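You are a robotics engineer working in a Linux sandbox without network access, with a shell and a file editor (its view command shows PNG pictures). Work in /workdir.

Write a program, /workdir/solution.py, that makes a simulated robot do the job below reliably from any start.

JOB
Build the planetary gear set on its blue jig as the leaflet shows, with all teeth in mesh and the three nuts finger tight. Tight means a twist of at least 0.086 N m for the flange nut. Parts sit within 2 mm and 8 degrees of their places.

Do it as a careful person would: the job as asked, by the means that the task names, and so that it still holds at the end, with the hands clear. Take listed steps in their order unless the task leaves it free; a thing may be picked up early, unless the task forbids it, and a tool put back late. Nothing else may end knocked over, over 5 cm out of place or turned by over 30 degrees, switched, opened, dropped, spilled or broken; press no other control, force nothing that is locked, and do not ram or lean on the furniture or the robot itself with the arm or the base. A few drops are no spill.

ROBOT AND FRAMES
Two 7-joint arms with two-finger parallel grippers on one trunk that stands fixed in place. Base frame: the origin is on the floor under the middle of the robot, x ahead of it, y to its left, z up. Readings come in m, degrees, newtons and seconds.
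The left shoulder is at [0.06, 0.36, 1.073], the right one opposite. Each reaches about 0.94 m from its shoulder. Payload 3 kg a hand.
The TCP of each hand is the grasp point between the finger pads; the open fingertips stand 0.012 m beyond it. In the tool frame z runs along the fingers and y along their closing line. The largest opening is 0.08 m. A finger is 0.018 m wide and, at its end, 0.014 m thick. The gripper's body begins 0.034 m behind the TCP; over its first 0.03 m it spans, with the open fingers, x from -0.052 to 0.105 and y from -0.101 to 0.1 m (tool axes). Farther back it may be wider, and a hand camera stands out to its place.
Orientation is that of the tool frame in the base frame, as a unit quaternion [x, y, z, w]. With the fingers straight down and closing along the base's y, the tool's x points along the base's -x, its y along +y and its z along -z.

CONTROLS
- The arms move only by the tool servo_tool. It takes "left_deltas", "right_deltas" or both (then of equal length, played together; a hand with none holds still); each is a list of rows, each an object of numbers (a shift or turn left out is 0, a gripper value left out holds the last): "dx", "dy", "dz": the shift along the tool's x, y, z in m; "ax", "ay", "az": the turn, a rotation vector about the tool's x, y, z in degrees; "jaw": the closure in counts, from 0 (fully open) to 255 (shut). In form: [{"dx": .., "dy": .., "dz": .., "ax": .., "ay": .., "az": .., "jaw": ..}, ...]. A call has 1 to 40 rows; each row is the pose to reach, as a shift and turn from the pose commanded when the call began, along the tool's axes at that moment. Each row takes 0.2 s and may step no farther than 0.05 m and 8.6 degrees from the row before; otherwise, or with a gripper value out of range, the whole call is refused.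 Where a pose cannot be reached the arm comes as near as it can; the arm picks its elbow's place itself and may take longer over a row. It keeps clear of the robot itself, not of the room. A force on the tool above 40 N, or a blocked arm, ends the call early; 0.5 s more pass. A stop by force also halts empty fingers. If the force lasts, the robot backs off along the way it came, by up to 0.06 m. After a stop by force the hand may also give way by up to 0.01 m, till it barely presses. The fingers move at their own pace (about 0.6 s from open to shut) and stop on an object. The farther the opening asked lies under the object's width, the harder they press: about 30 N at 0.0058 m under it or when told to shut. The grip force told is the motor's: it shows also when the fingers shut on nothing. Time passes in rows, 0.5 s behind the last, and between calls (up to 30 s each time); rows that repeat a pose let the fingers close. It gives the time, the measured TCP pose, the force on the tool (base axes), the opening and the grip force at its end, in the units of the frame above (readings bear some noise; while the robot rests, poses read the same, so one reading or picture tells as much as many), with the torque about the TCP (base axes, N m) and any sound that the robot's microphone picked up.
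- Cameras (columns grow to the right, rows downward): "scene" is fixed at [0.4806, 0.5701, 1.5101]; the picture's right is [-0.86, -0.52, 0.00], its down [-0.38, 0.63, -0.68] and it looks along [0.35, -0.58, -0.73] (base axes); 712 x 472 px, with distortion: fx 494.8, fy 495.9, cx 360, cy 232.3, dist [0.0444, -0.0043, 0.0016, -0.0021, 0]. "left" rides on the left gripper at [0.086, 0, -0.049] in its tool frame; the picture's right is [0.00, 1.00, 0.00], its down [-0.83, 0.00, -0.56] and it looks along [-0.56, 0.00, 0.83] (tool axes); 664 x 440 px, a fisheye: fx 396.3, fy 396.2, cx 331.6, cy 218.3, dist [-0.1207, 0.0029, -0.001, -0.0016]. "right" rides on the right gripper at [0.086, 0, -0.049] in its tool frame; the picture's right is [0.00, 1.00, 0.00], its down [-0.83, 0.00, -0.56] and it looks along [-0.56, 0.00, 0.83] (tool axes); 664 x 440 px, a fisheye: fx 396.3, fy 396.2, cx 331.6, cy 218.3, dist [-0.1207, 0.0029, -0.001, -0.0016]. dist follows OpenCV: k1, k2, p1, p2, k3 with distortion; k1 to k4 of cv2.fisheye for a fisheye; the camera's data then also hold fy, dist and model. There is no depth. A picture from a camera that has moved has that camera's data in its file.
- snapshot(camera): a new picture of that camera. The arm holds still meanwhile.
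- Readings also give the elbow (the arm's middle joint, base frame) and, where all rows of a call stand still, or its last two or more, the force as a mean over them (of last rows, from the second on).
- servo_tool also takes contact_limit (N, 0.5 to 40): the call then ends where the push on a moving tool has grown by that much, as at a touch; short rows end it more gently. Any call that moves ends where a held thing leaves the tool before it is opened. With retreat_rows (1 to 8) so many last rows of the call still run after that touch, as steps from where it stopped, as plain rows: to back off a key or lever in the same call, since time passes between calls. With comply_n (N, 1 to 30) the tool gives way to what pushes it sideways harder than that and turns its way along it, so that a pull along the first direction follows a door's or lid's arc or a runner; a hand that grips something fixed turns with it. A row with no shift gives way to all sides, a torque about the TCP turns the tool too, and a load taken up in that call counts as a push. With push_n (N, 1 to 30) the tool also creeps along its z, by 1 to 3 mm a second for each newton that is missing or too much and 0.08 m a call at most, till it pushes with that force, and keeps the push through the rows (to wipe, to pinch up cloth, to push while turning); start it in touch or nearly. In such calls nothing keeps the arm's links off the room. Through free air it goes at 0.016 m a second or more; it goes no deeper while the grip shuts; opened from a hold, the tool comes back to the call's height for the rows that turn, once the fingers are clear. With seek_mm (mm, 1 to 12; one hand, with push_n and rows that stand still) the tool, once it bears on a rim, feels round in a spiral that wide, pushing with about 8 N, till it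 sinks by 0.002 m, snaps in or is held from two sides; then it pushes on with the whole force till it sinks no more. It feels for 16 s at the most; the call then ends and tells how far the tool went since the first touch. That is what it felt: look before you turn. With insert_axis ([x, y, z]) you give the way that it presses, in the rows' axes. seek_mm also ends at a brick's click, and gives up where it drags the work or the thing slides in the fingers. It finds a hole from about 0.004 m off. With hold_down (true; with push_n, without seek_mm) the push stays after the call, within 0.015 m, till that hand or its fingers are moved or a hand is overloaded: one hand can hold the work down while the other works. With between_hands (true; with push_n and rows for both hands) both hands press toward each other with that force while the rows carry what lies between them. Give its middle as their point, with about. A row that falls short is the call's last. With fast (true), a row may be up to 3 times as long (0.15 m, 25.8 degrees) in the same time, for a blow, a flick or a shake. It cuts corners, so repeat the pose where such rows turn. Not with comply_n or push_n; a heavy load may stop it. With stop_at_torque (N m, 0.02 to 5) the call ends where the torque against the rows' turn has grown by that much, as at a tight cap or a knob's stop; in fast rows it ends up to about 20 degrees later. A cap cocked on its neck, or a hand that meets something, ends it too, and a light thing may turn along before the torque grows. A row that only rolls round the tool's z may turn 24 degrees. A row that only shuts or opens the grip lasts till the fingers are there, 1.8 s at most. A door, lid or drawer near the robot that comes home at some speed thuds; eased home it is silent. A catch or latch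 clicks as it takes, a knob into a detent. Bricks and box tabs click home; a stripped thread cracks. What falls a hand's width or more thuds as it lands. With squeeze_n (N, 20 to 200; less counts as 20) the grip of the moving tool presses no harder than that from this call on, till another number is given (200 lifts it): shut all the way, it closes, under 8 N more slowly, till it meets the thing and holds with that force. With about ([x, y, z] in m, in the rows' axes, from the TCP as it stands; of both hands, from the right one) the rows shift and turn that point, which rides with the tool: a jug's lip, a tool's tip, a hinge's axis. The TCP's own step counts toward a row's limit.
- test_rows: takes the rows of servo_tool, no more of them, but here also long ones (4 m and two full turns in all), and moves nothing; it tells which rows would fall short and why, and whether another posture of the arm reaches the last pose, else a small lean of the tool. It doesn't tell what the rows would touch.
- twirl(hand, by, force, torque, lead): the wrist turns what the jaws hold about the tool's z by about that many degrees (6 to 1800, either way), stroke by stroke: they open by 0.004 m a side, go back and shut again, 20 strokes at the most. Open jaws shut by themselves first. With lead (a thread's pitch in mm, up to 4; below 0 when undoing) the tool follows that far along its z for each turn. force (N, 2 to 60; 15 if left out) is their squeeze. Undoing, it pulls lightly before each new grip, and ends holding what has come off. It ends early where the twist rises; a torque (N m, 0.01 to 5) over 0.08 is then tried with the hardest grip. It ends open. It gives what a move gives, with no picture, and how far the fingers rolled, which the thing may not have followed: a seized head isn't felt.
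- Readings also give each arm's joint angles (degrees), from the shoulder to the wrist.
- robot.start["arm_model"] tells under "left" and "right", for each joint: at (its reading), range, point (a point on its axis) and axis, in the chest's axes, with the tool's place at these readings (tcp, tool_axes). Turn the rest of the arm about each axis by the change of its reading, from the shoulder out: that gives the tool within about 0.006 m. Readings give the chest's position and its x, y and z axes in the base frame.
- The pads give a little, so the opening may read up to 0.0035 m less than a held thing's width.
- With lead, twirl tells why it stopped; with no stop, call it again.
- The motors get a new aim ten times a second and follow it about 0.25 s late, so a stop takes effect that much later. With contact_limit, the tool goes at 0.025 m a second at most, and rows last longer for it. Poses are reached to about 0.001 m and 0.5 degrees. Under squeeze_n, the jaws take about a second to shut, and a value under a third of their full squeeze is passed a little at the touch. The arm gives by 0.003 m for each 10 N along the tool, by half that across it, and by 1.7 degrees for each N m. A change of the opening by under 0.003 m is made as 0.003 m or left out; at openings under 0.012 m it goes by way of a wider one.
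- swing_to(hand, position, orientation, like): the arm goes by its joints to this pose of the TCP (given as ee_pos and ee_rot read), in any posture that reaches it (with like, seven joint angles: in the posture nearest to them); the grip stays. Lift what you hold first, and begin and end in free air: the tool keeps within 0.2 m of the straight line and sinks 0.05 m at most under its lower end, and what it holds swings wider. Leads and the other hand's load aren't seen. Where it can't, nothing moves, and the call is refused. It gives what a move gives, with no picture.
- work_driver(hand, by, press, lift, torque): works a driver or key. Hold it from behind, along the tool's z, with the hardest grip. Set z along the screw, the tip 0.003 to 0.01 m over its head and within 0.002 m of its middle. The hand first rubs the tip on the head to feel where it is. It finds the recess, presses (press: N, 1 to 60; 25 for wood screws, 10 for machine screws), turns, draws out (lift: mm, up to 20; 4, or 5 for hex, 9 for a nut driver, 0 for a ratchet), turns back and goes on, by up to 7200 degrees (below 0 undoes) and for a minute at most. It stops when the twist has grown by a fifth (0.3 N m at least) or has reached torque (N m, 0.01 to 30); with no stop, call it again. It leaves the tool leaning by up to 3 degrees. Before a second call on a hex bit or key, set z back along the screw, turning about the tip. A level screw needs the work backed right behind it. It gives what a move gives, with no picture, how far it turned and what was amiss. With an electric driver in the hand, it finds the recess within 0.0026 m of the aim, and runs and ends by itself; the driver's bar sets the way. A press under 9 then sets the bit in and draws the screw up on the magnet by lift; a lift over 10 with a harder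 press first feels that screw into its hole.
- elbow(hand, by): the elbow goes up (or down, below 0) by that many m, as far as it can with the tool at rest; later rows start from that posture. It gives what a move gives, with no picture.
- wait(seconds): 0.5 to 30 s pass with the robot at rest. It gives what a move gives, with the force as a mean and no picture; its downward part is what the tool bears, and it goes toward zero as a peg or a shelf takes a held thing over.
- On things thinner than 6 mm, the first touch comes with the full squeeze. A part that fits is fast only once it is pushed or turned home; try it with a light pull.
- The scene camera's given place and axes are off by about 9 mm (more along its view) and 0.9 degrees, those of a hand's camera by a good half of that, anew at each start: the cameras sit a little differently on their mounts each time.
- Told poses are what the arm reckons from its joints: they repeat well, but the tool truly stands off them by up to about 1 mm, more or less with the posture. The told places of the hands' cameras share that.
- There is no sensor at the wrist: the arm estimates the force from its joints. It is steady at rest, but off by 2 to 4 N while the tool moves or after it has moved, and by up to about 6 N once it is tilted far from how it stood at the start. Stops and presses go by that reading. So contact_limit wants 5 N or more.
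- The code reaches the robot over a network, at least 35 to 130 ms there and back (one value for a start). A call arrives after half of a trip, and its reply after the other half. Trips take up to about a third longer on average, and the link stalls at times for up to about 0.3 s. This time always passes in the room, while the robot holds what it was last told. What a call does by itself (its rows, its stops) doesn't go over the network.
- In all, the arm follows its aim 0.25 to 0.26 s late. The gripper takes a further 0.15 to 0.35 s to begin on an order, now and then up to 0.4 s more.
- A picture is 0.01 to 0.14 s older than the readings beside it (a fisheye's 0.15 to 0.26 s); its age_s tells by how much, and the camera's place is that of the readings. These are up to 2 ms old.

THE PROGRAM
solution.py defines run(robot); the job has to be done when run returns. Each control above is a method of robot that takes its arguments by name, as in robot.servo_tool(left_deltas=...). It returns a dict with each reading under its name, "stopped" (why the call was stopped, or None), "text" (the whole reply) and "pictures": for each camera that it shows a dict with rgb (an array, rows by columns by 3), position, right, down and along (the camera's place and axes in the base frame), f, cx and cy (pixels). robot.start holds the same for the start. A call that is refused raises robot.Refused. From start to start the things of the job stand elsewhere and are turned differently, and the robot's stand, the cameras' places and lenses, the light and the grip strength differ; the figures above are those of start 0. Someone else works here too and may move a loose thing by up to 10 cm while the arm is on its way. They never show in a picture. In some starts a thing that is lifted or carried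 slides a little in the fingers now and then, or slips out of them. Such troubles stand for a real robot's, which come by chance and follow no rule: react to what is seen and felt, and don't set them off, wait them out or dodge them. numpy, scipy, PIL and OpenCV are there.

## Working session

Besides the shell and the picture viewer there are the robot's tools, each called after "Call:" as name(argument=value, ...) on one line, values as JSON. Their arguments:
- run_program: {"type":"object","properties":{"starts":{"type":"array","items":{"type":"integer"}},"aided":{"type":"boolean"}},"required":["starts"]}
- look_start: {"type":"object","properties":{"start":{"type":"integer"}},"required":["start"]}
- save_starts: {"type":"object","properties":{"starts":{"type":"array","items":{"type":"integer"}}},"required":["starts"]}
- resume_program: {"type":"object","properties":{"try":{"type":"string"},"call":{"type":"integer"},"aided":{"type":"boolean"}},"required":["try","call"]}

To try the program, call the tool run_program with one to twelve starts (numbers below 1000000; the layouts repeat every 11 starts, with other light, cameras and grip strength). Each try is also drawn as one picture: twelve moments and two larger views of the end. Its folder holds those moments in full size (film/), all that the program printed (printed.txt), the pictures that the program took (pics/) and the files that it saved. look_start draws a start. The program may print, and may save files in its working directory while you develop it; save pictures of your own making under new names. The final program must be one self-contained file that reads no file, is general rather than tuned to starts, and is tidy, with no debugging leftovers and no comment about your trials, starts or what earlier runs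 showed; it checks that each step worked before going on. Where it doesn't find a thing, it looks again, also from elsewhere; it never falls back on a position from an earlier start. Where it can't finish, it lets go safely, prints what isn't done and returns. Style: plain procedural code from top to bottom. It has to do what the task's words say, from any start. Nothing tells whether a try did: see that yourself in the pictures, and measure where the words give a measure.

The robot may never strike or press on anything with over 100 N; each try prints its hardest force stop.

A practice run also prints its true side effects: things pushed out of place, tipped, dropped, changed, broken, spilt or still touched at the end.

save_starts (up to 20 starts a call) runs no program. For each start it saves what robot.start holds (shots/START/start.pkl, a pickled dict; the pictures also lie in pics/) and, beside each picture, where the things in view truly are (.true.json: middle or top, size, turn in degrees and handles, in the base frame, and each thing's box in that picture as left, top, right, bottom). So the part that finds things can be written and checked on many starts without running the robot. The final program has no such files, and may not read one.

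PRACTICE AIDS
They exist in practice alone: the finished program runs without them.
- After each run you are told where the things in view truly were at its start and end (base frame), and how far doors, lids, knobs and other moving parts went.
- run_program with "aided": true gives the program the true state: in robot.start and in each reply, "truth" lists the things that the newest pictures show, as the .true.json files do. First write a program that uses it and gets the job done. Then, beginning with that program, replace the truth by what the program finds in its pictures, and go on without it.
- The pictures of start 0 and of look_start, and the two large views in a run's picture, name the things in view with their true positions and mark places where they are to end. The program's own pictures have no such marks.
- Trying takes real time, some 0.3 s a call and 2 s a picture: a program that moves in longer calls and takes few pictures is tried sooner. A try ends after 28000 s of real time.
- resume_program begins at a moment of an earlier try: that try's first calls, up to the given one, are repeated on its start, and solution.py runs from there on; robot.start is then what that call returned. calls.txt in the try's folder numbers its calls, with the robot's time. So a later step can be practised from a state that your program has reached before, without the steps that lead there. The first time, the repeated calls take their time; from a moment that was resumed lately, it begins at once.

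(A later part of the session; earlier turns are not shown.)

```bash
cd /workdir; cat src/40_models.py src/50_match.py src/55_calib.py src/60_find.py
```

```text
# ---------------------------------------------------------------- shapes (in mm)

def disc(radius, middle=(0, 0), corners=64):
    return circle(radius, 0, corners, middle)[:, :2]


def repeated(outline, times):
    """A closed outline made of one piece that is repeated round the axis."""
    return np.vstack([np.asarray(outline) @ spin(360 * k / times)[:2, :2].T for k in range(times)])


def toothed(teeth, flank):
    """A gear's outline from (radius, half width) pairs that run from a tooth's foot to its tip."""
    return repeated([(x, -y) for x, y in flank] + list(flank[::-1]), teeth)


def layers(kind):
    """A thing as a stack of (outline, holes, bottom, top)."""
    pins = disc(PIN_CIRCLE / MM, corners=3)
    arm = [(11, -19)] + [pins[0] + spin(angle)[:2, 0] * 10 for angle in np.linspace(-75, 75, 11)]
    return {
        "washer": [(disc(19), [disc(8.3)], 0, 2)],
        "bearing": [(disc(8.6), [disc(6.2)], 0, 18)],
        "planet": [(toothed(15, [(14.4, 1.2), (17, 0.9), (18.6, 0.3)]), [disc(9.2)], 0, 18)],
        "sun": [(toothed(24, [(24.5, 1.3), (27, 1.0), (28.9, 0.3)]), [], 0, 18),
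                (disc(12), [], 18, 35.5), (disc(10.5), [], 35.5, 58)],
        "ring": [(disc(68.7), [toothed(54, [(63.6, 1.9), (58.7, 0.4)])], 0, 18)],
        "plate": [(repeated(arm, 3), [disc(12.5)] + [disc(4.4, pin) for pin in pins], 0, 5),
                  (disc(17), [disc(12.5)], 5, 17)],
        "nut": [(disc(8.5), [], 0, 1.5), (disc(7.4, corners=6), [], 1.5, 8.5), (disc(6.1), [disc(4)], 8.5, 11)],
    }[kind]


def along_outline(outline, height, spacing):
    """Evenly spaced points on a closed outline, each with its direction, as rows of six."""
    closed = np.vstack([outline, outline[:1]])
    sides = np.diff(closed, axis=0)
    run_length = np.r_[0, np.cumsum(norm(sides))]
    stations = np.arange(spacing / 2, run_length[-1], spacing)
    side = np.searchsorted(run_length, stations) - 1
    direction = unit(sides[side])
    points = closed[side] + direction * (stations - run_length[side])[:, None]
    return np.c_[points * MM, np.full(len(side), height * MM), direction, np.zeros(len(side))]


@lru_cache(None)
def edges(kind):
    """The sharp edges of a thing."""
    if kind == "jig":
        washers = [along_outline(disc(12, pin), 0, 1.5) for pin in disc(PIN_CIRCLE / MM, corners=3)]
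        return np.vstack(washers + [along_outline(disc(60.75), 0, 3)])
    if kind == "gears":
        rounds = [(disc(radius, pin), height) for pin in disc(PIN_CIRCLE / MM, corners=3)
                  for radius, height in ((9.1, 18), (4, 37))]
        rounds += [(disc(12), 18), (disc(10.3), 58), (disc(60.75), 0)]
        return np.vstack([along_outline(outline, height, 1.2) for outline, height in rounds])
    spacing = {"ring": 2.3, "plate": 2.0, "sun": 1.7}.get(kind, 1.2)
    return np.vstack([along_outline(line, height, spacing)
                      for outline, holes, bottom, top in layers(kind)
                      for line in [outline] + holes for height in (bottom, top)
                      if height == top or line is outline and len(line) <= 64])


@lru_cache(None)
def solid(kind):
    """A thing as half-millimetre cells [z, y, x], with its axis in the middle."""
    cells = np.zeros((120, 301, 301), bool)
    for outline, holes, bottom, top in layers(kind):
        section = np.zeros(cells.shape[1:], np.uint8)
        cv2.fillPoly(section, [np.round(line * 2 + 150).astype(np.int32) for line in [outline] + holes], 1)
        cells[int(2 * bottom) + 1:int(2 * top)] |= cv2.erode(section, np.ones((3, 3))) > 0
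    return cells


def hand_boxes(gap):
    """The hand as boxes (low corner, high corner) in the tool's frame, the fingers first."""
    half = gap / 2 / MM
    finger = np.array([[(-9, half, -9), (9, half + 14, FINGERTIP / MM)],
                       [(-10, half + 2, -20), (10, half + 20, -9)],
                       [(-11, half + 2, -36), (11, half + 27, -20)]])
    body = [[(-20, -101, -44), (20, 101, -34)], [(-25, -102, -66), (25, 102, -44)],
            [(-32, -104, -110), (32, 104, -66)],
            [(-52, -22, -90), (-28, 22, -37)], [(73, -15, -85), (107, 15, -44)],
            [(-55, -55, -260), (55, 55, -110)]]
    return np.concatenate([finger, np.sort(finger * [1, -1, 1], axis=1), body]) * MM


# ---------------------------------------------------------------- matching shapes to pictures

def open_area(view):
    """1 where a hand camera sees past the fingers and the dark corners of its lens."""
    if not hasattr(view, "open"):
        area = np.zeros(view.colour.shape[:2], np.uint8)
        cv2.circle(area, (int(view.lens["cx"]), int(view.lens["cy"])), int(0.52 * area.shape[1]), 1, -1)
        area[:3], area[-3:], area[:, :3], area[:, -3:] = 0, 0, 0, 0
        for box in hand_boxes(view.gap)[:6]:
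            corners = np.stack(np.meshgrid(*box.T), -1).reshape(-1, 3)
            pixels = project(view, transform(view.tool, corners))
            cv2.fillConvexPoly(area, cv2.convexHull(np.round(pixels).astype(np.int32)), 0)
        view.open = area
    return view.open


def edge_field(view):
    """The direction of the edge at each pixel as a doubled angle, fading out where there is only grain."""
    if not hasattr(view, "field"):
        down, right = np.gradient(view.colour, axis=(0, 1))
        energy = (right ** 2 + down ** 2).sum(-1)
        doubled = np.dstack([(right ** 2 - down ** 2).sum(-1), 2 * (right * down).sum(-1)])
        view.strength = energy / (energy + 6 * np.median(energy))
        level = 0.5 * (energy + cv2.GaussianBlur(energy, (0, 0), 2.5)) + 6 * np.median(energy)
        view.field = doubled / level[..., None]
    return view.field


def behind_jig(points, eye):
    """Which points the jig's drum hides from an eye."""
    back = inverse(world.jig)
    points, eye = transform(back, points), transform(back, eye)
    crossing = points + (eye - points) * (-points[..., 2] / (eye[2] - points[..., 2]))[..., None]
    return (points[..., 2] < -8 * MM) & (np.minimum(norm(crossing[..., :2]), norm(points[..., :2])) < 0.073)


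def flanks(kind, eye):
    """Lines along a slim, round part: its two outlines and, seen from the side, its needles or splines."""
    if kind not in ("bearing", "sun") or abs(unit(eye)[2]) > 0.94:
        return np.zeros((0, 6))
    radius, bottom, top = (8.7, 2, 17) if kind == "bearing" else (10.5, 37, 57)
    angles = np.array([-87, 87] + [-40, -20, 0, 20, 40] * int(abs(unit(eye)[2]) < 0.5))
    angles, heights = np.meshgrid(np.radians(heading(eye) + angles), np.arange(bottom, top, 1.2))
    points = np.c_[radius * np.cos(angles.ravel()), radius * np.sin(angles.ravel()), heights.ravel()]
    return np.c_[points * MM, np.tile(UP, (len(points), 1))]


def hidden_by(kind, pose, points, eye):
    """Which points a part hides from an eye."""
    back = inverse(pose)
    points, eye = transform(back, points), transform(back, eye)
    rays = points[:, None] / MM + unit(eye - points)[:, None] * np.r_[1, 1.5, 2, 3, 4, 6:64:4][:, None]
    x, y, z = np.clip(np.round(rays * 2 + [150, 150, 0]), 0, [300, 300, 119]).astype(int).T
    return solid(kind)[z, y, x].any(0)


def visible_edges(kind, pose, view):
    """The edges of a thing at this pose that a view can show."""
    eye = camera(view)[:3, 3]
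    lines = np.vstack([edges(kind), flanks(kind, transform(inverse(pose), eye))])
    points = transform(pose, lines[:, :3])
    seen = sample(open_area(view), project(view, points)[None])[0] > 0
    if kind in RADIUS:
        seen &= ~hidden_by(kind, pose, points, eye) & ~behind_jig(points, eye)
    for other, where in view.blockers:
        if other != kind and norm(where[:3, 3] - pose[:3, 3]) < 0.1:
            seen &= ~hidden_by(other, where, points, eye)
    return lines[seen]


def edge_pixels(view, pose, lines):
    """Where edges lie in a picture, and their normals there."""
    pixels = project(view, transform(pose, lines[:, :3]))
    tangent = unit(project(view, transform(pose, lines[:, :3] + 0.1 * MM * lines[:, 3:])) - pixels)
    return pixels, tangent[:, ::-1] * [1, -1]


def agreement(kind, pose, views, offsets=np.zeros((1, 3))):
    """How well the pictures' edges run along those of a thing (0 to about 1), for each shift of its pose."""
    total, count = np.zeros(len(offsets)), 0
    for view in views:
        lines = visible_edges(kind, pose, view)
        if len(lines):
            pixels, normal = edge_pixels(view, pose, lines)
            moved = project(view, transform(pose, lines[:, :3]) + MM * np.eye(3)[:, None])
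            places = pixels + np.tensordot(offsets / MM, moved - pixels, 1)
            doubled = np.c_[normal[:, 0] ** 2 - normal[:, 1] ** 2, 2 * normal[:, 0] * normal[:, 1]]
            total += sample(edge_field(view), places).reshape(len(offsets), -1) @ doubled.ravel()
            count += len(lines)
    return total / max(count, min(0.7 * len(edges(kind)), 120))


def offset_grid(half_size, step):
    return level_grid(np.eye(4), half_size, half_size, step).reshape(-1, 3)


def search(kind, poses, views, offsets, keep=1):
    """The best few of these poses, each at its best shift."""
    found = []
    for pose in poses:
        scores = agreement(kind, pose, views, offsets)
        found.append((scores.max(), shifted(pose, offsets[scores.argmax()])))
    return sorted(found, key=lambda entry: -entry[0])[:keep]


def nearest_edges(view, pixels, normal, span, by_hue):
    """How far along each normal the picture's edge lies, and how clear it is."""
    steps = np.arange(-span - 0.5, span + 0.51, 0.25)
    places = pixels[:, None] + steps[:, None] * normal[:, None]
    colour = cv2.remap(view.colour, places.astype(np.float32), None, cv2.INTER_CUBIC)
    change = colour[:, 4:] - colour[:, :-4]
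    slope = abs(change[..., 0] - change[..., 2]) if by_hue else norm(change)
    doubled = np.c_[normal[:, 0] ** 2 - normal[:, 1] ** 2, 2 * normal[:, 0] * normal[:, 1]]
    aligned = np.clip((sample(edge_field(view), places[:, 2:-2]) * doubled[:, None]).sum(-1), 0, 1)
    peaks = slope >= ndimage.maximum_filter1d(slope, 7, axis=1)
    peaks[:, [0, -1]] = False
    merit = peaks * np.sqrt(slope) * aligned * (1 - 0.5 * (steps[2:-2] / span) ** 2)
    rows, best = np.arange(len(pixels)), merit.argmax(1)
    return steps[2:-2][best], (aligned * peaks)[rows, best]


def fit(kind, pose, views, spread, prior=None, axes=np.eye(4), spans=(4, 3, 2, 2)):
    """Pull a pose onto the pictures' edges.

    `spread` says how far it is expected to lie from `prior`, in mm and degrees along `axes`,
    a frame that rides on the thing.
    """
    def stepped(step):
        return nudged(pose @ axes, step) @ inverse(axes)

    prior = pose if prior is None else prior
    for span in spans:
        rows, errors, weights = [np.zeros((0, 6))], [[]], [[]]
        for view in views:
            lines = visible_edges(kind, pose, view)
            if len(lines):
                pixels, normal = edge_pixels(view, pose, lines)
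                error, weight = nearest_edges(view, pixels, normal, span, kind in ("jig", "washer"))
                moved = [project(view, transform(stepped(step), lines[:, :3])) for step in 0.1 * np.eye(6)]
                rows.append(((moved - pixels) * normal).sum(-1).T / 0.1)
                errors.append(error)
                weights.append(weight)
        rows, errors, weights = np.vstack(rows), np.concatenate(errors), np.concatenate(weights)
        back = inverse(pose @ axes) @ prior @ axes
        pull = np.r_[back[:3, 3] / MM, turn_vector(back[:3, :3])]
        stiffness = 2.0 / np.square(spread)
        step = np.zeros(6)
        for scale in (span, span / 2, span / 3, span / 3):
            trust = weights / (1 + ((errors - rows @ step) / scale) ** 2) ** 2
            step = np.linalg.solve(rows.T @ (rows * trust[:, None]) + np.diag(stiffness),
                                   rows.T @ (trust * errors) + stiffness * pull)
        pose = stepped(step)
    return agreement(kind, pose, views)[0], pose


# ---------------------------------------------------------------- the jig and the cameras

def jig_in_view(view):
    """The jig's pose as a single picture shows it, and how well that matches."""
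    middles, pixels = circle(PIN_CIRCLE, count=3), []
    for middle in middles:
        grid = level_grid(world.jig @ frame(middle), 0.04, 0.04, 0.5 * MM)
        bronze = warmth(sample(view.colour, project(view, grid))) > 0.15
        score = ring_mean(bronze, 7 * MM, 12 * MM, 0.5 * MM) - ring_mean(bronze, 12.5 * MM, 16 * MM, 0.5 * MM)
        pixels.append(project(view, grid.reshape(-1, 3)[score.argmax()]))

    def misfit(step):
        seen = project(view, transform(nudged(world.jig, step), middles))
        return np.r_[(seen - pixels).ravel(), step / [10, 10, 10, 1, 1, 2]]

    rough = nudged(world.jig, least_squares(misfit, np.zeros(6), loss="soft_l1").x)
    return fit("jig", rough, [view], [9, 9, 9, 2, 2, 2], spans=(8, 5, 3, 2, 2))


def calibrate(views, height_spread):
    """Find the jig's pose and how the hand cameras really sit on their mounts."""
    sightings = []
    for view in views:
        score, pose = jig_in_view(view)
        if score > 0.55:
            sightings.append((view, inverse(camera(view)) @ pose))
    if any(sum(view.name == hand for view, _ in sightings) < 3 for hand in {view.name for view in views}):
        raise Setback("the jig does not show clearly")

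    def unpack(values):
        jig = nudged(world.jig, np.r_[values[:3], 0, 0, values[3]])
        return jig, {"left": nudged(np.eye(4), values[4:10]), "right": nudged(np.eye(4), values[10:])}

    def misfit(values):
        jig, mount = unpack(values)
        errors = [values / np.r_[50, 50, height_spread / MM, 10, ([4] * 3 + [0.5] * 3) * 2]]
        for view, seen in sightings:
            error = inverse(jig) @ view.told @ mount[view.name] @ seen
            errors += [error[:3, 3] / (0.3 * MM), turn_vector(error[:3, :3]) / 0.2]
        return np.concatenate(errors)

    solution = least_squares(misfit, np.zeros(16), loss="soft_l1", f_scale=2)
    world.jig, mount = unpack(solution.x)
    world.mount.update(mount)
    for view in views:
        del view.open
    return solution



# ---------------------------------------------------------------- finding the parts

def map_table(views):
    """Lay the views over a grid on the table: its colour, its edges and its corners."""
    grid = level_grid(world.jig @ frame([0, 0, TABLE]), 0.32, 0.56, MAP_CELL)
    tops, total, layer = grid + UP * 18 * MM, 1e-9, 0
    for view in views:
        field, eye = edge_field(view), camera(view)[:3, 3]
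        corners = cv2.GaussianBlur(norm(field), (0, 0), 5) - norm(cv2.GaussianBlur(field, (0, 0), 5))
        low, high = project(view, grid), project(view, tops)
        area = cv2.erode(open_area(view), np.ones((15, 15)))
        weight = sample(area, low) * sample(area, high) * ~behind_jig(grid, eye) * unit(eye - grid)[..., 2] ** 10
        cues = np.dstack([corners, view.strength, warmth(view.colour) > 0.18]).astype(np.float32)
        layer = layer + weight[..., None] * np.dstack([sample(view.colour, low), sample(cues, high)])
        total = total + weight[..., None]
    red, green, blue, corners, outlines, bronze = np.moveaxis(layer / total, -1, 0)
    greenish = (green > red) & (2 * green - red - blue > 0.075 * (red + green + blue))
    patches, _ = ndimage.label(ndimage.binary_opening(greenish, iterations=2))
    bare = (patches > 0) & (np.bincount(patches.ravel())[patches] > 4000)
    hull = cv2.convexHull(np.argwhere(bare)[:, ::-1].astype(np.int32))
    inside = cv2.fillConvexPoly(np.zeros(bare.shape, np.uint8), hull, 1) > 0
    return SimpleNamespace(grid=grid, local=transform(inverse(world.jig), grid), bare=bare, inside=inside,
                           corners=corners, outlines=outlines, bronze=bronze)


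def find_furnishing(table):
    """Mark the boards on the map, and the leaflet that leans away behind the jig."""
    ahead, across = table.local[..., 0], table.local[..., 1]
    covered = ndimage.grey_opening(table.inside & ~table.bare, size=(45, 45))
    foot = ahead[covered & (ahead > 0.11) & (abs(across) < 0.05)].min(initial=0.32)
    row = covered & (abs(ahead - foot - 0.015) < MAP_CELL)
    patches, _ = ndimage.label(row)
    width = across[row & (patches == patches[abs(across) < MAP_CELL].max())]
    table.leaflet = (foot, width.min(initial=0), width.max(initial=0))
    table.inside &= (ahead < foot) | (across < table.leaflet[1]) | (across > table.leaflet[2])
    table.boards = covered & table.inside


def best_views(views, kind, point, count=3):
    """The views that show a place best: whole, from near by and from above."""
    rim = point + circle(RADIUS[kind], count=12)

    def merit(view):
        eye = camera(view)[:3, 3]
        seen = sample(open_area(view), project(view, rim)[None])[0] * ~behind_jig(rim, eye)
        return seen.mean() ** 2 * unit(eye - point)[2] ** 2 / norm(eye - point)

    merits = np.array([merit(view) for view in views])
    return [views[index] for index in np.argsort(-merits)[:count] if merits[index] >= 0.3 * merits.max()]


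def middle_of(kind, pose):
    return transform(pose, UP * HEIGHT[kind] / 2)


def phases(kind):
    return np.arange(0, PERIOD[kind], np.degrees(2.7 * MM / RADIUS[kind]))


def standing_poses(kind, spot):
    """A part upright on the table, on a board or on a peg."""
    return [frame(spot + UP * height * MM, spin(angle)) for height in (0, 9, 18) for angle in phases(kind)]


def lying_poses(kind, spot):
    """A part on its side."""
    rotations = [spin(angle) @ turn([0, 90, 0]) for angle in range(0, 180, 15)]
    return [frame(spot + UP * (height * MM + RADIUS[kind]) - rotation[:, 2] * HEIGHT[kind] / 2, rotation)
            for height in (0, 9) for rotation in rotations]


def propped_poses(kind, pose):
    """A part with one side up on a board."""
    angle = np.degrees(np.arcsin(0.7 * BOARD_THICKNESS / RADIUS[kind]))
    pivot = min(HEIGHT[kind], 18 * MM)
    top = np.r_[pose[:2, 3], world.jig[2, 3] + TABLE + 0.7 * BOARD_THICKNESS + pivot]
    return [frame(top, turn(axis) @ pose[:3, :3]) @ frame(-UP * pivot) for axis in circle(angle, count=8)]


def steadied(kind, pose):
    """The pose made upright where it leans by no more than the pictures can tell."""
    if np.radians(lean(pose)) * RADIUS[kind] > 1.2 * MM:
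        return pose
    return frame(middle_of(kind, pose) - UP * HEIGHT[kind] / 2, spin(heading(pose[:3, 0])))


def likeness(kind, pose, views):
    """About 1 where the pictures show this part at this pose. A dark bore tells bearings and nuts apart."""
    usual = {"washer": 1.1, "bearing": 0.72, "planet": 0.65, "sun": 0.55, "ring": 0.65, "plate": 0.9, "nut": 0.55}
    score = agreement(kind, pose, views)[0] / usual[kind]
    if kind in ("bearing", "nut") and lean(pose) < 45:
        bore = 6.2 if kind == "bearing" else 4
        rims = transform(pose, [circle((bore + side) * MM, HEIGHT[kind]) for side in (-1.1, 1.1)])
        inner, outer = np.hstack([sample(view.colour, project(view, rims)).sum(-1) for view in views])
        score -= 2 * max(0, 0.2 - np.mean((outer - inner) / (outer + inner + 1)))
    return score


def match(kind, spot, views):
    """The likeness and pose of the best match for a part near a spot on the table."""
    views = best_views(views, kind, spot + UP * 15 * MM)
    found = search(kind, standing_poses(kind, spot), views, offset_grid(12 * MM, 1.2 * MM), keep=3)
    if kind == "bearing":
        found += search(kind, lying_poses(kind, spot), views, offset_grid(12 * MM, 1.2 * MM))
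    if RADIUS[kind] > 15 * MM:
        propped = [other for _, pose in found for other in propped_poses(kind, pose)]
        found += search(kind, propped, views, offset_grid(6 * MM, 1.2 * MM), keep=2)
    poses = [fit(kind, pose, views, [3, 3, 3, 3, 3, 10], spans=(5, 3, 2, 2))[1] for _, pose in found]
    return max(((likeness(kind, pose, views), pose) for pose in poses), key=lambda entry: entry[0])


def footprint(kind, pose, table):
    """The cells of the map that a part covers."""
    outline = cKDTree(transform(pose, edges(kind)[:, :3])[:, :2])
    near = outline.query(table.grid[..., :2], distance_upper_bound=0.01)[0] < 6 * MM
    return near if kind == "ring" else ndimage.binary_fill_holes(near)


def find_parts(kinds, views, table):
    """The loose parts of these kinds; the plainest go first and claim their room."""
    small = table.outlines + 3 * table.corners
    cues = {"ring": (table.corners, 58, 68), "sun": (table.corners, 18, 29), "planet": (table.corners, 10, 19),
            "washer": (table.bronze, 9, 19), "plate": (table.outlines, 10, 19),
            "bearing": (small, 0, 10), "nut": (small, 0, 9)}
    bolts = norm(abs(table.local[..., :2]) - 0.069) < 9 * MM
    free = table.inside & (norm(table.local[..., :2]) > 0.076) & ~bolts
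    parts = []
    for kind in [kind for kind in cues if kind in kinds]:
        cue, inner, outer = cues[kind]
        promise = ring_mean(cue * free, inner * MM, outer * MM, MAP_CELL)
        promise -= 0.4 * ring_mean(cue * free, RADIUS[kind] + 5 * MM, RADIUS[kind] + 13 * MM, MAP_CELL)
        matches = []
        while len(matches) < 25 and sum(score > 0.85 for score, _ in matches) < kinds.count(kind):
            spot = table.grid.reshape(-1, 3)[promise.argmax()]
            score, pose = match(kind, spot, views)
            distance = norm((table.grid - middle_of(kind, pose))[..., :2])
            fresh = all(other < score - 0.1 or norm(where[:2, 3] - pose[:2, 3]) > 12 * MM for other, where in matches)
            matches.append((score * fresh * free.flat[distance.argmin()], pose))
            promise[norm(table.grid - spot) < 16 * MM] = -1
        for score, pose in sorted(matches, key=lambda entry: -entry[0]):
            cells = footprint(kind, pose, table)
            if score > 0.55 and kinds.count(kind) > sum(part.kind == kind for part in parts) and free[cells].mean() > 0.4:
                parts.append(SimpleNamespace(kind=kind, pose=steadied(kind, pose), score=score))
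                free &= ~cells
    return parts
```

```bash
cd /workdir; cat src/65_survey.py src/70_plan.py src/80_steps.py
```

```text
# ---------------------------------------------------------------- looking round

def look_from(hand, pose, gap=FULL_GAP):
    travel(hand, pose, gap)
    return look(hand)


def circle_jig(hand):
    """Pictures of the jig from several sides."""
    middle = world.jig[:3, 3]
    stations = ((0, 0.16), (-70, 0.11), (0, 0.11), (70, 0.11), (-150 * SIDE[hand], 0.11))
    return [look_from(hand, viewpoint(hand, middle, height, roll)) for roll, height in stations]


def find_jig():
    """Find the jig, touch its post for the height, and set both hand cameras right on it."""
    views = [make_view(name, picture) for name, picture in world.robot.start["pictures"].items()]
    world.jig = frame(spot_jig(views, (0.65, 0), 0.6, np.arange(0.6, 0.95, 0.01), 5 * MM)[1])
    hand = nearer_hand(world.jig[:3, 3])
    views = circle_jig(hand)
    _, middle = spot_jig(views, world.jig[:3, 3], 0.16, world.jig[2, 3] + np.arange(-0.03, 0.03, 2 * MM), 2 * MM)
    world.jig = frame(middle, spin(wrap(pin_heading(views, middle), 120)))
    calibrate(views, 5 * MM)

    over_post = transform(world.jig, UP * (POST_TOP + FINGERTIP + 18 * MM))
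    travel(hand, frame(over_post, pointing_down(outward(hand, over_post))), gap=0)
    if not feel(hand, -UP * 36 * MM, step=2 * MM):
        raise Setback("the jig's post is not where the pictures show it")
    world.jig[2, 3] = tool(hand)[2, 3] - FINGERTIP - POST_TOP
    calibrate(views + circle_jig(other_hand(hand)), 0.1 * MM)


def survey():
    """Look over the whole table for the parts that are not built in yet."""
    views = []
    for hand in sorted(HANDS, key=lambda hand: norm(tool(hand)[:3, 3] - world.jig[:3, 3])):
        for row, across in enumerate((0.07, 0.22, 0.37)):
            for ahead in (-0.15, 0, 0.14)[::(-1) ** row]:
                target = transform(world.jig, [ahead, across * SIDE[hand], TABLE])
                views.append(look_from(hand, viewpoint(hand, target, 0.16, slant=28)))
    world.table = map_table(views)
    find_furnishing(world.table)
    world.loose = find_parts(ORDER[len(world.built):], views, world.table)


# ---------------------------------------------------------------- choosing a grip

# How each part is gripped: its width there, the heights to pinch it at, and the steps round its axis
# between grips that are alike, with the turns that give different ones.
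WIDTH = {"washer": 38 * MM, "bearing": 18 * MM, "planet": 37.5 * MM, "sun": 21 * MM,
         "ring": 10.5 * MM, "plate": 34 * MM, "nut": 13 * MM}
PINCH_HEIGHTS = {"washer": [1], "bearing": [9.5, 14.5], "planet": [9.5, 14.5], "sun": [42],
                 "ring": [10.5], "plate": [12.5], "nut": [8.2]}
GRIP_STEP = {"washer": 15, "bearing": 15, "planet": 24, "sun": 15, "ring": 360 / 27, "plate": 120, "nut": 60}
GRIP_TURNS = {"planet": [6, 18], "plate": range(0, 120, 15)}
RELEASE_HEIGHTS = {"washer": [7, 11], "bearing": [0, 6], "planet": [0, 6], "ring": [10, 12]}
COST_LIMIT = 6.5
TILTS = (0, 8, 15, 22, 30, 38, 45, 52, -8, -15, -22, -30, -38, -45)


@lru_cache(None)
def shell(kind):
    """Points on the sides of a part."""
    return np.vstack([along_outline(line, height, 3)[:, :3]
                      for outline, holes, bottom, top in layers(kind) for line in [outline] + holes
                      for height in np.linspace(bottom, top, int((top - bottom) / 7) + 2)])


def leaflet_points():
    foot, right, left = world.table.leaflet
    length, across = (axis.ravel() for axis in np.meshgrid(np.arange(0, 0.31, 0.008), np.linspace(right, left, 45)))
    slope = np.radians(24)
    return transform(world.jig, np.c_[foot + length * np.sin(slope), across, TABLE + length * np.cos(slope)])


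def fixture_points():
    """Points on the jig, the boards and the leaflet."""
    square = level_grid(np.eye(4), 0.08, 0.08, 5 * MM).reshape(-1, 3)
    jig = [square + UP * (TABLE + 10 * MM), square[norm(square) < 0.07] - UP * 2 * MM, circle(8 * MM, POST_TOP, 12)]
    jig += [circle(0.072, height * MM, 120) for height in (0, -10, -20)]
    jig += [circle(8 * MM, TABLE + 18 * MM, 12, (x, y)) for x in (-0.069, 0.069) for y in (-0.069, 0.069)]
    jig += [circle((6 if height < 20 else 4) * MM, height * MM, 10, pin)
            for pin in circle(PIN_CIRCLE, count=3) for height in (10, 19, 28, 37)]
    boards = world.table.grid[::2, ::2][ndimage.binary_dilation(world.table.boards)[::2, ::2]]
    return np.vstack([transform(world.jig, np.vstack(jig)), boards + UP * BOARD_THICKNESS, leaflet_points()])


def obstacles(moving):
    """Points on everything but the part that is being moved."""
    parts = [transform(part.pose, shell(part.kind)) for part in world.loose + world.built if part is not moving]
    return np.vstack([fixture_points()] + world.bumps + parts)


def clearance(pose, gap, points):
    """The room between the hand and the table or these points; its body is given more than the fingers."""
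    boxes = hand_boxes(gap)
    middles, halves = boxes.mean(1), (boxes[:, 1] - boxes[:, 0]) / 2
    local = transform(inverse(pose), points)
    local = local[(abs(local[:, :2]) < 0.125).all(1)]
    room = (abs(local[:, None] - middles) - halves).max(-1).min(0, initial=1)
    headroom = transform(pose, middles)[:, 2] - halves @ abs(pose[2, :3]) - world.jig[2, 3] - TABLE
    return min(room[:6].min(), np.minimum(room, headroom)[6:].min() - 3 * MM)


def above(points, pose, kind):
    """The points near a part at this pose that stand higher than what it rests on."""
    floor = transform(pose, shell(kind))[:, 2].min()
    return points[(points[:, 2] > floor + 2.5 * MM) & (norm(points - pose[:3, 3]) < 0.3)]


def easiest(hand, poses, gap, points, limit=np.inf):
    """The cost and the index of the tool pose with the most room and the least strain."""
    poses = np.array(poses)
    spare = np.minimum(spare_reach(hand, poses), spare_reach(hand, raised(poses, 0.12)))
    strain = 1.5 * np.exp(-np.maximum(spare, 0) / 0.008) + (wrist_roll(hand, poses)[0] / 170) ** 4
    strain[spare < 2 * MM] = np.inf
    best = (np.inf, 0)
    for index in np.argsort(strain):
        if strain[index] >= min(best[0], limit):
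            break
        room = clearance(poses[index], gap, points)
        if room > 0.5 * MM:
            best = min(best, (strain[index] + 5 * np.exp(-room / (2.5 * MM)) + distrust(poses[index]), index))
    return best


def distrust(pose):
    """The cost of a tool pose for being like ones that have failed."""
    return sum(6 * np.exp(-(norm(turn_vector(failed[:3, :3].T @ pose[:3, :3])) / 25) ** 2)
               for failed in world.failed if norm(failed[:2, 3] - pose[:2, 3]) < 0.03)


def stance(part):
    """An upright frame under a part to lay grips out in; a lying part runs along its x."""
    if lean(part.pose) < 50:
        return part.pose
    return frame(middle_of(part.kind, part.pose) - UP * RADIUS[part.kind], spin(heading(part.pose[:3, 2])))


def pinching(part, angle, tilt, height, ahead=0.0):
    """The tool pose that pinches a part near the lowest corner of the pads."""
    wall = 63.5 if part.kind == "ring" else 0
    pads = frame(np.array([ahead, wall, height]) * MM, pointing_down(0, tilt))
    return stance(part) @ frame(rotation=spin(angle)) @ pads @ frame(np.array([4 * tilt / 45, 0, -7.5]) * MM)


def right_way_up(kind, pose, upward):
    """The pose of a part, turned end over end if both ends are alike and its z points the other way."""
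    if kind in REVERSIBLE and pose[:3, 2] @ upward < 0:
        return pose @ frame(UP * HEIGHT[kind], turn([180, 0, 0]))
    return pose


def grip_styles(part):
    """Ways to hold a part, the best first, each as its cost and the tool poses that hold it alike."""
    kind, styles = part.kind, []
    for tilt in TILTS:
        if lean(part.pose) >= 50:
            poses = [pinching(part, angle, tilt, RADIUS[kind] / MM, 3 * np.sign(tilt)) for angle in (0, 180)]
            styles.append((6 - abs(tilt) / 15, poses))
            continue
        for rank, height in enumerate(PINCH_HEIGHTS[kind]):
            for first in GRIP_TURNS.get(kind, [0]):
                poses = [pinching(part, first + angle, tilt, height) for angle in np.arange(0, 359, GRIP_STEP[kind])]
                styles.append((((tilt - 5) / 25) ** 2 + 1.5 * rank, poses))
    return sorted(styles, key=lambda style: style[0])


def make_plan(cost, part, hand, pose, aside=0.0):
    """A pick. With `aside` the jaws come down wide and off-centre, and sweep the part to their middle."""
    held = right_way_up(part.kind, part.pose, -pose[:3, 2])
    return SimpleNamespace(cost=cost, part=part, hand=hand, grip=inverse(held) @ pose,
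                           approach=inverse(stance(part)) @ pose @ frame([0, aside, 0]),
                           gap=WIDTH[part.kind] + 8 * MM + 2 * abs(aside))


def plan_release(kind, hand, grip, goals, points, limit=np.inf):
    """The cost of the best goal for a held part, that goal, and how far over it the part is let go."""
    best = (np.inf, None, 0)
    for rank, height in enumerate(RELEASE_HEIGHTS.get(kind, [0])):
        poses = [raised(goal, height * MM) @ grip for goal in goals]
        cost, index = easiest(hand, poses, WIDTH[kind] + 6 * MM, points, min(limit, best[0]) - rank)
        best = min(best, (cost + rank, goals[index], height * MM), key=lambda entry: entry[0])
    return best


def plan_carry(parts, goals):
    """The best pick from which one of these parts can go straight to one of its goals, or None."""
    best = None
    for part in parts:
        kind, points = part.kind, obstacles(part)
        near_part, near_goal = above(points, part.pose, kind), above(points, goals[0], kind)
        for cost, poses in grip_styles(part):
            for hand in HANDS:
                limit = (best.cost if best else COST_LIMIT) - cost
                taking, index = easiest(hand, poses, WIDTH[kind] + 8 * MM, near_part, limit)
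                if taking < limit:
                    plan = make_plan(cost + taking, part, hand, poses[index])
                    plan.cost += plan_release(kind, hand, plan.grip, goals, near_goal, limit - taking)[0]
                    best = plan if plan.cost < limit + cost else best
    return best


def plan_fetch(part):
    """The roomiest pick of a part that is hemmed in or far away, wherever it may go from there."""
    kind, hand, lying = part.kind, nearer_hand(part.pose[:3, 3]), lean(part.pose) >= 50
    points = above(obstacles(part), part.pose, kind)
    heights = [RADIUS[kind] / MM] if lying else PINCH_HEIGHTS[kind]
    sweep = 26 if kind == "bearing" else 0.1

    def plan_for(values):
        angle, tilt, height, ahead, aside = values
        angle -= wrap(angle, 180) * 0.9 * lying + wrap(angle, 60) * (kind == "nut" and not lying)
        return make_plan(0, part, hand, pinching(part, angle, tilt, height, ahead), aside * MM)

    def cost(values):
        plan = plan_for(values)
        pose = stance(part) @ plan.approach
        room = min(clearance(pose, plan.gap, points), spare_reach(hand, pose)) / MM
        oddness = np.sum(np.square((values[1:] - [0, heights[0], 0, 0]) / [40, 7, 6, 35]))
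        return (5 * np.exp(-room / 2.5) if room > 0 else 5 - 2 * room) + oddness + distrust(pose)

    bounds = [(0, 360), (-45, 55), (heights[0], heights[-1] + 1.5), (-4, 4), (-sweep, sweep)]
    found = differential_evolution(cost, bounds, maxiter=50, popsize=16, seed=0, polish=False)
    plan = plan_for(found.x)
    plan.cost = found.fun
    return plan


# ---------------------------------------------------------------- picking and carrying

def spreads(kind, shift, tilt):
    return [shift, shift, 1, tilt, tilt, 10 if PERIOD[kind] > 1 else 0.01]


def refresh(part, views, half_size):
    """Find a part again in close pictures; it must still be about where it was."""
    kind, known = part.kind, part.pose
    pose = search(kind, [known], views, offset_grid(half_size, 0.6 * MM))[0][1]
    pose = fit(kind, pose, views, spreads(kind, 3, 2 if lean(known) > 0.1 else 0.01), prior=known)[1]
    if likeness(kind, pose, views[-1:]) < 0.5:
        raise Setback(f"the {kind} is no longer where it was")
    part.pose = pose


def pick(plan):
    """Look at a part closely, grip it and lift it clear."""
    part, hand, kind = plan.part, plan.hand, plan.part.kind
    target = stance(part) @ plan.approach
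    lookout = shifted(target, -0.09 * target[:3, 2])
    views = [look_from(hand, raised(lookout, travel_height() - lookout[2, 3]), plan.gap)]
    refresh(part, views, 9 * MM)
    views.append(look_from(hand, raised(stance(part) @ plan.approach, 30 * MM), plan.gap))
    refresh(part, views, 2 * MM)

    target = stance(part) @ plan.approach
    settle(hand, raised(target, 24 * MM))
    lower(hand, target)
    if tool(hand)[2, 3] - target[2, 3] > 3 * MM:
        world.failed.append(target)
        raise Setback(f"something is in the way at the {kind}")
    set_gap(hand, 0)
    if abs(finger_gap(hand) - WIDTH[kind]) > 3.5 * MM:
        world.failed.append(target)
        raise Setback(f"the fingers did not close on the {kind}")
    grip = inverse(right_way_up(kind, part.pose, -target[:3, 2])) @ tool(hand)
    centring = inverse(plan.grip)[1, 3] - inverse(grip)[1, 3]
    world.held = SimpleNamespace(part=part, hand=hand, grip=grip @ frame([0, -centring, 0]))
    move(hand, raised(tool(hand), 20 * MM), step=7 * MM)
    rise(hand)


def check_grip():
    """See how the part really sits in the fingers."""
    held = world.held
    kind, view = held.part.kind, look(held.hand)
    expected = view.tool @ inverse(held.grip)
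    offsets = offset_grid(6 * MM, 0.5 * MM)[:, [0, 2, 1]] @ view.tool[:3, :3].T
    poses = [nudged(view.tool, [0, 0, 0, 0, angle, 0]) @ inverse(held.grip) for angle in (0, -5, 5, -10, 10)]
    pose = search(kind, poses, [view], offsets)[0][1]
    pose = fit(kind, pose, [view], [2, 0.3, 2, 1, 4, 2], prior=expected, axes=held.grip)[1]
    score = likeness(kind, pose, [view])
    return score, inverse(pose) @ view.tool
```

```bash
cd /workdir; cat dev/hook.py dev/e1.py dev/e2.py dev/data.py dev/lg.sh dev/par.sh tmp/plan.py tmp/list.py
```

```text
# ---- development hooks
import pickle as _pk, time as _tm, os as _os, traceback as _tb
_dev = SimpleNamespace(f=None, t0=_tm.time(), views=[], calls=0, verbose=False)
np.set_printoptions(suppress=True, precision=1, linewidth=200)
def log(*a):
    if _dev.f is None: _dev.f = open('log.txt', 'w', buffering=1)
    print('%d|%.0f' % (_dev.calls, world.readings.get('clock', 0)), *['%.2f' % x if isinstance(x, (float, np.floating)) else x for x in a], file=_dev.f)
_look = look
def look(name):
    v = _look(name); v.index = len(_dev.views); v.truth = world.readings.get('truth')
    h = getattr(world, 'held', None)
    _dev.views.append(dict(name=name, tool=v.tool, gap=v.gap, truth=v.truth, mount=dict(world.mount), jig=getattr(world, 'jig', None), clock=world.readings.get('clock'), call=_dev.calls,
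        held=h and (h.part.kind, h.grip.copy()), built=[(p.kind, p.pose) for p in getattr(world, 'built', [])]))
    _pk.dump(_dev.views, open('views.pkl', 'wb'))
    return v
_call = call
def call(control, **a):
    _dev.calls += 1
    r = _call(control, **a)
    if control != 'snapshot':
        h = a.get('hand') or ('left' if 'left_deltas' in a else 'right')
        with open('trace.txt', 'a') as f:
            print(_dev.calls, '%.1f' % r.get('clock', 0), control[:5], h[0], len(a.get(h + '_deltas', [])), {k: v for k, v in a.items() if 'deltas' not in k and k not in ('hand', 'insert_axis', 'about')} or '', tool(h)[:3, 3] * 1000, 'F', np.array(world.readings[h + '_ft_force']), 'M %.2f' % world.readings[h + '_moment'][2], 'gap %.1f' % (finger_gap(h) * 1000), (r.get('stopped') or '')[:110], *[(k, v) for k, v in r.items() if 'touch' in k or 'rolled' in k], file=f)
    return r
def checkpoint(name):
    d = {k: v for k, v in vars(world).items() if k != 'robot'}
    _pk.dump((_dev.calls, d), open(f'cp_{name}.pkl', 'wb')); log('CP', name)
def restore(robot, path):
    _dev.calls, d = _pk.load(open(path, 'rb')); vars(world).update(d); world.robot = robot; world.readings.update(robot.start)
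_KIND = {'bronze thrust washer': 'washer', 'needle bearing': 'bearing', 'planet gear': 'planet', 'sun gear': 'sun', 'ring gear': 'ring', 'three-armed plate': 'plate', 'flange nut': 'nut'}
def truth_near(kind, point):
    ts = [t for t in world.readings.get('truth') or [] if _KIND.get(t['name']) == kind]
    if not ts: return ''
    t = min(ts, key=lambda t: norm(np.array(t['centre']) - point))
    return 'true%s y%s t%s' % ((np.array(t['centre']) - point) * 1000, t['yaw'], t['tilt'])
def dpose(a, b):
    d = inverse(a) @ b
    return np.r_[d[:3, 3] * 1000, turn_vector(d[:3, :3])]
def gtilt(g): return round(np.degrees(np.arctan2(g[2, 0], -g[2, 2])))
ENTRY = {"washer": 15, "bearing": 37, "planet": 37, "sun": 37, "ring": 58, "plate": 40, "nut": 5}
def seat_of(k, i):
    if k in ('bearing', 'planet', 'nut'): return world.jig @ frame(rotation=spin(120 * i)) @ frame([PIN_CIRCLE, 0, .0325 if k == 'nut' else 0])
    return world.jig @ frame([0, 0, {'washer': -.002, 'plate': .0185}.get(k, 0)], spin(360 / 108 * (k == 'ring')))
def goals_of(k, seat): return [seat @ frame(rotation=spin(a)) for a in np.arange(0, 359, 15 if k == 'nut' else GRIP_STEP[k])]
def step(k):
    seat = seat_of(k, sum(p.kind == k for p in world.built)); goals = goals_of(k, seat)
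    plan = plan_carry([p for p in world.loose if p.kind == k], goals); hand = plan.hand; p0 = plan.part.pose
    pick(plan); held = world.held
    log(k, hand, gtilt(plan.grip), 'moved', (plan.part.pose - p0)[:3, 3] * 1000, 'gap', finger_gap(hand) * 1000, 'grip', dpose(plan.grip, held.grip))
    c, goal, up = plan_release(k, hand, held.grip, goals, above(obstacles(plan.part), seat, k))
    travel(hand, raised(goal, (ENTRY[k] + 6) * MM) @ held.grip)
    sc, g = check_grip(); log('  inhand', sc, dpose(g, held.grip), truth_near(k, middle_of(k, tool(hand) @ inverse(held.grip))))
    target = raised(goal, up) @ held.grip
    settle(hand, raised(goal, (ENTRY[k] + 3) * MM) @ held.grip)
    world.target, world.goal, world.up = target, goal, up
    checkpoint(str(len(world.built)))
    for i in range(3):
        t = lower(hand, frame(np.r_[(target if i == 0 else tool(hand))[:2, 3], target[2, 3] - .001], target[:3, :3]), step=2 * MM)
        e = (tool(hand) - target)[:3, 3] * 1000; log('  lower', t, e, np.array(world.readings[hand + '_ft_force']))
        if e[2] < 1.5: break
        r = servo(hand, [tool(hand)] * 2, push_n=8, seek_mm=3, insert_axis=(-tool(hand)[2, :3]).tolist())
        e = (tool(hand) - target)[:3, 3] * 1000; log('  seek', e, r['stopped'])
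        if e[2] < 1.5: break
    set_gap(hand, WIDTH[k] + 6 * MM); world.held = None
    move(hand, raised(tool(hand), .045), step=.01, rest=1); look(hand); log('  placed', truth_near(k, middle_of(k, seat)))
    world.loose = [q for q in world.loose if q is not plan.part]; plan.part.pose = seat; world.built.append(plan.part)
def run(robot):
    world.robot, world.readings = robot, dict(robot.start)
    world.mount = {n: np.eye(4) for n in HANDS + ('scene',)}; world.built, world.bumps, world.failed = [], [], []
    try:
        find_jig(); log('jig', world.jig[:3, 3] * 1000, heading(world.jig[:3, 0]))
        survey(); log('found', len(world.loose)); checkpoint('survey')
        for k in ORDER:
            for tries in range(2):
                try: step(k); break
                except Setback as e:
                    log('SETBACK', e); survey()
        checkpoint('end')
    except Exception: log(_tb.format_exc())
def state(hand):
    look(hand); return truth_near('ring', np.array([.76, .015, .789]))
def run(robot):
    st = _os.getcwd().split('start')[-1].split('_')[0]
    restore(robot, f'/workdir/runs/008_start{st}/cp_8.pkl'); hand = world.held.hand; g = world.held.grip
    try:
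        T0 = shifted(world.goal @ g, [-.002, .0005, 0])
        first = True
        for off in [(0, 0, 0), (0, 0, 0), (1.5, 0, 0), (0, 1.5, 0), (0, -1.5, 0), (0, 0, 1.7), (0, 0, 3.3), (-2.5, 0, 0), (0, 2.5, 0), (0, -2.5, 0), (2.5, 0, 0), (1.5, 1.5, 2.5)]:
            c = frame(world.jig[:3, 3])
            T = shifted(c @ frame(rotation=spin(off[2])) @ inverse(c) @ T0, np.r_[off[:2], 0] * MM)
            if first: lower(hand, raised(T, .022), step=.004)
            first = False
            T = raised(T, getattr(world, "extra", 0)); settle(hand, raised(T, .022))
            t = lower(hand, raised(T, .010), limit=6, step=.0015); a = (t, dpose(T, tool(hand))[:3], np.array(world.readings[hand + '_ft_force']), np.array(world.readings[hand + '_moment']) * 10, state(hand))
            set_gap(hand, .017); s = state(hand); log(off, *a, '->', s)
            if truth_z() > .7915: break
            move(hand, raised(T0, .0065), step=.002); settle(hand, raised(T0, .0065)); set_gap(hand, 0)
            move(hand, raised(T0, .029), step=.003); look(hand); log('   up', [round(t['centre'][2]*1000) for t in world.readings['truth'] if 'gear' in t['name']])
            T0 = T0
            world.extra = .0065
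    except Exception: log(_tb.format_exc())
def truth_z(): return [t for t in world.readings['truth'] if t['name'] == 'ring gear'][0]['centre'][2]
import sys,glob,json,pickle,os,time
exec(''.join(open(f).read() for f in sorted(glob.glob('/workdir/src/*.py'))))
np.set_printoptions(suppress=True, precision=1, linewidth=200)
def load_run(d,idx=None):
    meta=pickle.load(open(d+'/views.pkl','rb'))
    fs=sorted([f for f in glob.glob(d+'/pics/*.png') if not os.path.basename(f).startswith('000_')],key=lambda f:int(os.path.basename(f).split('_')[0]))
    world.mount={n:np.eye(4) for n in HANDS+('scene',)}; out=[]
    for i,(m,f) in enumerate(zip(meta,fs)):
        if idx is not None and i not in idx: continue
        p={k:(np.array(v) if isinstance(v,list) else v) for k,v in json.load(open(f[:-3]+'json')).items()}
        p['rgb']=cv2.imread(f)[...,::-1].copy(); n=m['name']
        if n in HANDS: world.readings={n+'_ee_pos':m['tool'][:3,3],n+'_ee_rot':Rotation.from_matrix(m['tool'][:3,:3]).as_quat(),n+'_finger_gap':m['gap']}
        world.built=[SimpleNamespace(kind=k,pose=q) for k,q in m.get('built',[])]; v=make_view(n,p); v.truth=m['truth']; v.meta=m; v.index=i; out.append(v)
    return out
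KIND={'bronze thrust washer':'washer','needle bearing':'bearing','planet gear':'planet','sun gear':'sun','ring gear':'ring','three-armed plate':'plate','flange nut':'nut'}
def truths(views):
    out=[]
    for v in views:
        for t in v.truth or []:
            if t['name'] in KIND and not any(o['name']==t['name'] and norm(np.subtract(o['centre'],t['centre']))<.005 for o in out): out.append(t)
    return out
def save(name,ims,cols):
    ims=[np.clip(i,0,255).astype(np.uint8) for i in ims]; ims=[np.dstack([i]*3) if i.ndim==2 else i for i in ims]
    while len(ims)%cols: ims.append(ims[0]*0)
    cv2.imwrite(name,np.vstack([np.hstack(ims[i:i+cols]) for i in range(0,len(ims),cols)])[...,::-1])
def plane(v,o,a,b,half,n=400,grid=5,gam=.7):
    g=np.linspace(-half,half,n)/1000; P=np.array(o)+g[None,:,None]*np.array(a)-g[:,None,None]*np.array(b)
    im=cv2.remap(v.lens['rgb'],project(v,P).astype(np.float32),None,cv2.INTER_CUBIC); im=(255*(im/255.)**gam).astype(np.uint8)
    for u in np.arange(-(half//grid)*grid,half+.1,grid):
        for w in np.arange(-(half//grid)*grid,half+.1,grid):
            cv2.circle(im,(int(round((u+half)/2/half*(n-1))),int(round((w+half)/2/half*(n-1)))),1,(255,0,0) if u==0 or w==0 else (0,255,255),-1)
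    return im
def top(v,o,half,**k): return plane(v,o,[1,0,0],[0,1,0],half,**k)
def side(v,o,half,**k): return plane(v,o,unit(np.cross(np.array(o)-camera(v)[:3,3],UP)),UP,half,**k)
def overlay(kind,pose,v,n=300,gam=.7):
    allpx=project(v,transform(pose,edges(kind)[:,:3])); c=(allpx.max(0)+allpx.min(0))/2; h=np.ptp(allpx,axis=0).max()*.62+6; k=n/2/h
    im=cv2.warpAffine(v.lens['rgb'],np.array([[k,0,n/2-k*c[0]],[0,k,n/2-k*c[1]]]),(n,n),flags=cv2.INTER_CUBIC); im=(255*(im/255.)**gam).astype(np.uint8)
    L=visible_edges(kind,pose,v)
    for x,y in np.round((project(v,transform(pose,L[:,:3]))-c)*k+n/2).astype(int):
        if 0<=x<n-1 and 0<=y<n-1: im[y:y+2,x:x+2]=(255,0,0)
    return im
def survey_run(s):
    d=f'runs/007_start{s}'; V=load_run(d); world.jig,world.mount=pickle.load(open(d+'/cal.pkl','rb')); return V
HEIGHT_T={'washer':2,'bearing':18,'planet':18,'sun':58,'ring':18,'plate':17,'nut':11}
def true_pose(t):
    k=KIND[t['name']]; c=np.array(t['centre'],float)
    if t['tilt']>80:
        R=turn([0,90,0]); return k,frame(c-R[:,2]*.009,R)
    R=spin(t['yaw']+(90 if k=='plate' else 0))
    return k,frame(c-UP*HEIGHT_T[k]/2000-(R[:,0]*.011 if k=='plate' else 0),R)

def views_at(d,test):
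    meta=pickle.load(open(d+'/views.pkl','rb')); V=load_run(d,[i for i,m in enumerate(meta) if test(m)])
    if V: world.mount,world.jig=V[-1].meta['mount'],V[-1].meta['jig']
    return V
def dpose(a, b):
    d = inverse(a) @ b
    return np.r_[d[:3, 3] * 1000, turn_vector(d[:3, :3])]
def draw(v,items,box,k=2.0,gam=.7):
    x0,y0,x1,y1=box; im=cv2.resize(v.lens['rgb'][y0:y1,x0:x1],None,fx=k,fy=k,interpolation=cv2.INTER_CUBIC); im=(255*(im/255.)**gam).astype(np.uint8)
    for (kind,pose),c in zip(items,[(255,0,0),(0,255,0),(255,255,0),(0,255,255)]*4):
        for x,y in np.round((project(v,transform(pose,visible_edges(kind,pose,v)[:,:3]))-[x0,y0]+.5)*k-1).astype(int):
            if x>=0 and y>=0: im[y:y+2,x:x+2]=c
    return im
sed -E 's/stopped in row ([0-9]+) \((left|right) hand\): the force on the tool changed by as much as was asked; the commanded pose now lies on the row.s line, as far along as the tool got/TOUCH\1/' ${1:-$(ls -d /workdir/runs/* | tail -1)}/log.txt | cut -c1-${W:-400}
export OMP_NUM_THREADS=1 OPENBLAS_NUM_THREADS=1; (python3 $1 11 12 13 14 15 16 > tmp/o1 2>&1 & python3 $1 17 18 19 20 21 > tmp/o2 2>&1; wait); cat tmp/o1 tmp/o2
exec(open('dev/data.py').read())
def seat_of(k,i):
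    if k in('bearing','planet','nut'): return world.jig@frame(rotation=spin(120*i))@frame([PIN_CIRCLE,0,.0325 if k=='nut' else 0])
    return world.jig@frame([0,0,{'washer':-.002,'plate':.0185}.get(k,0)])
for s in map(int,sys.argv[1:]):
    world.jig,world.mount=pickle.load(open(f'runs/007_start{s}/cal.pkl','rb'))
    f=f'runs/007_start{s}/det2.pkl'
    if not os.path.exists(f):
        V=survey_run(s); T=map_table(V); find_furnishing(T); pickle.dump((T,find_parts(ORDER,V,T)),open(f,'wb'))
    world.table,world.loose=pickle.load(open(f,'rb')); world.built=[]; world.bumps=[]; world.failed=[]; t=time.time()
    print(s%11,len(world.loose),'min %.2f'%min(p.score for p in world.loose),end=': ')
    for k in ORDER:
        seat=seat_of(k,sum(p.kind==k for p in world.built))
        ps=[p for p in world.loose if p.kind==k]
        goals=[seat @ frame(rotation=spin(a)) for a in np.arange(0,359,15 if k=='nut' else GRIP_STEP[k])]
        b=plan_carry(ps,goals); tag=''
        if not b:
            b=min(map(plan_fetch,ps),key=lambda x:x.cost); P=stance(b.part)@b.approach
            tag='FETCH gap %.0f room %.1f spare %.1f place %.1f'%(b.gap*1000,clearance(P,b.gap,above(obstacles(b.part),b.part.pose,k))*1000,spare_reach(b.hand,P)*1000,plan_release(k,b.hand,b.grip,goals,above(obstacles(b.part),seat,k))[0])
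        p=b.part
        if b.cost>1.5 or tag: print(k[:4],b.hand[0],'%.0f'%np.degrees(np.arctan2(b.grip[2,0],-b.grip[2,2])),'%.1f'%b.cost,tag,end=' | ')
        world.loose=[q for q in world.loose if q is not p]; p.pose=seat; world.built.append(p)
    print('%.0fs'%(time.time()-t))
import json,pickle,sys,numpy as np
for s in map(int,sys.argv[1:]):
    d=pickle.load(open(f'shots/{s}/start.pkl','rb'))
    print('== start',s,d['left_ee_pos'],d['right_ee_pos'],d['chest position'],d['pictures']['scene']['position'])
    seen={}
    for c in ['scene','left','right']:
        for t in json.load(open(f'shots/{s}/pics/000_{c}.true.json'))['things']:
            seen[(t['name'],tuple(t['centre']))]=t
    for k in sorted(seen):
        t=seen[k]; print('  %-22s'%t['name'],t['centre'],t['size'],t['yaw'],t['tilt'],t['foot_top_z'], {a:b for a,b in t.items() if a not in('name','centre','size','yaw','tilt','foot_top_z','box')} or '')
```

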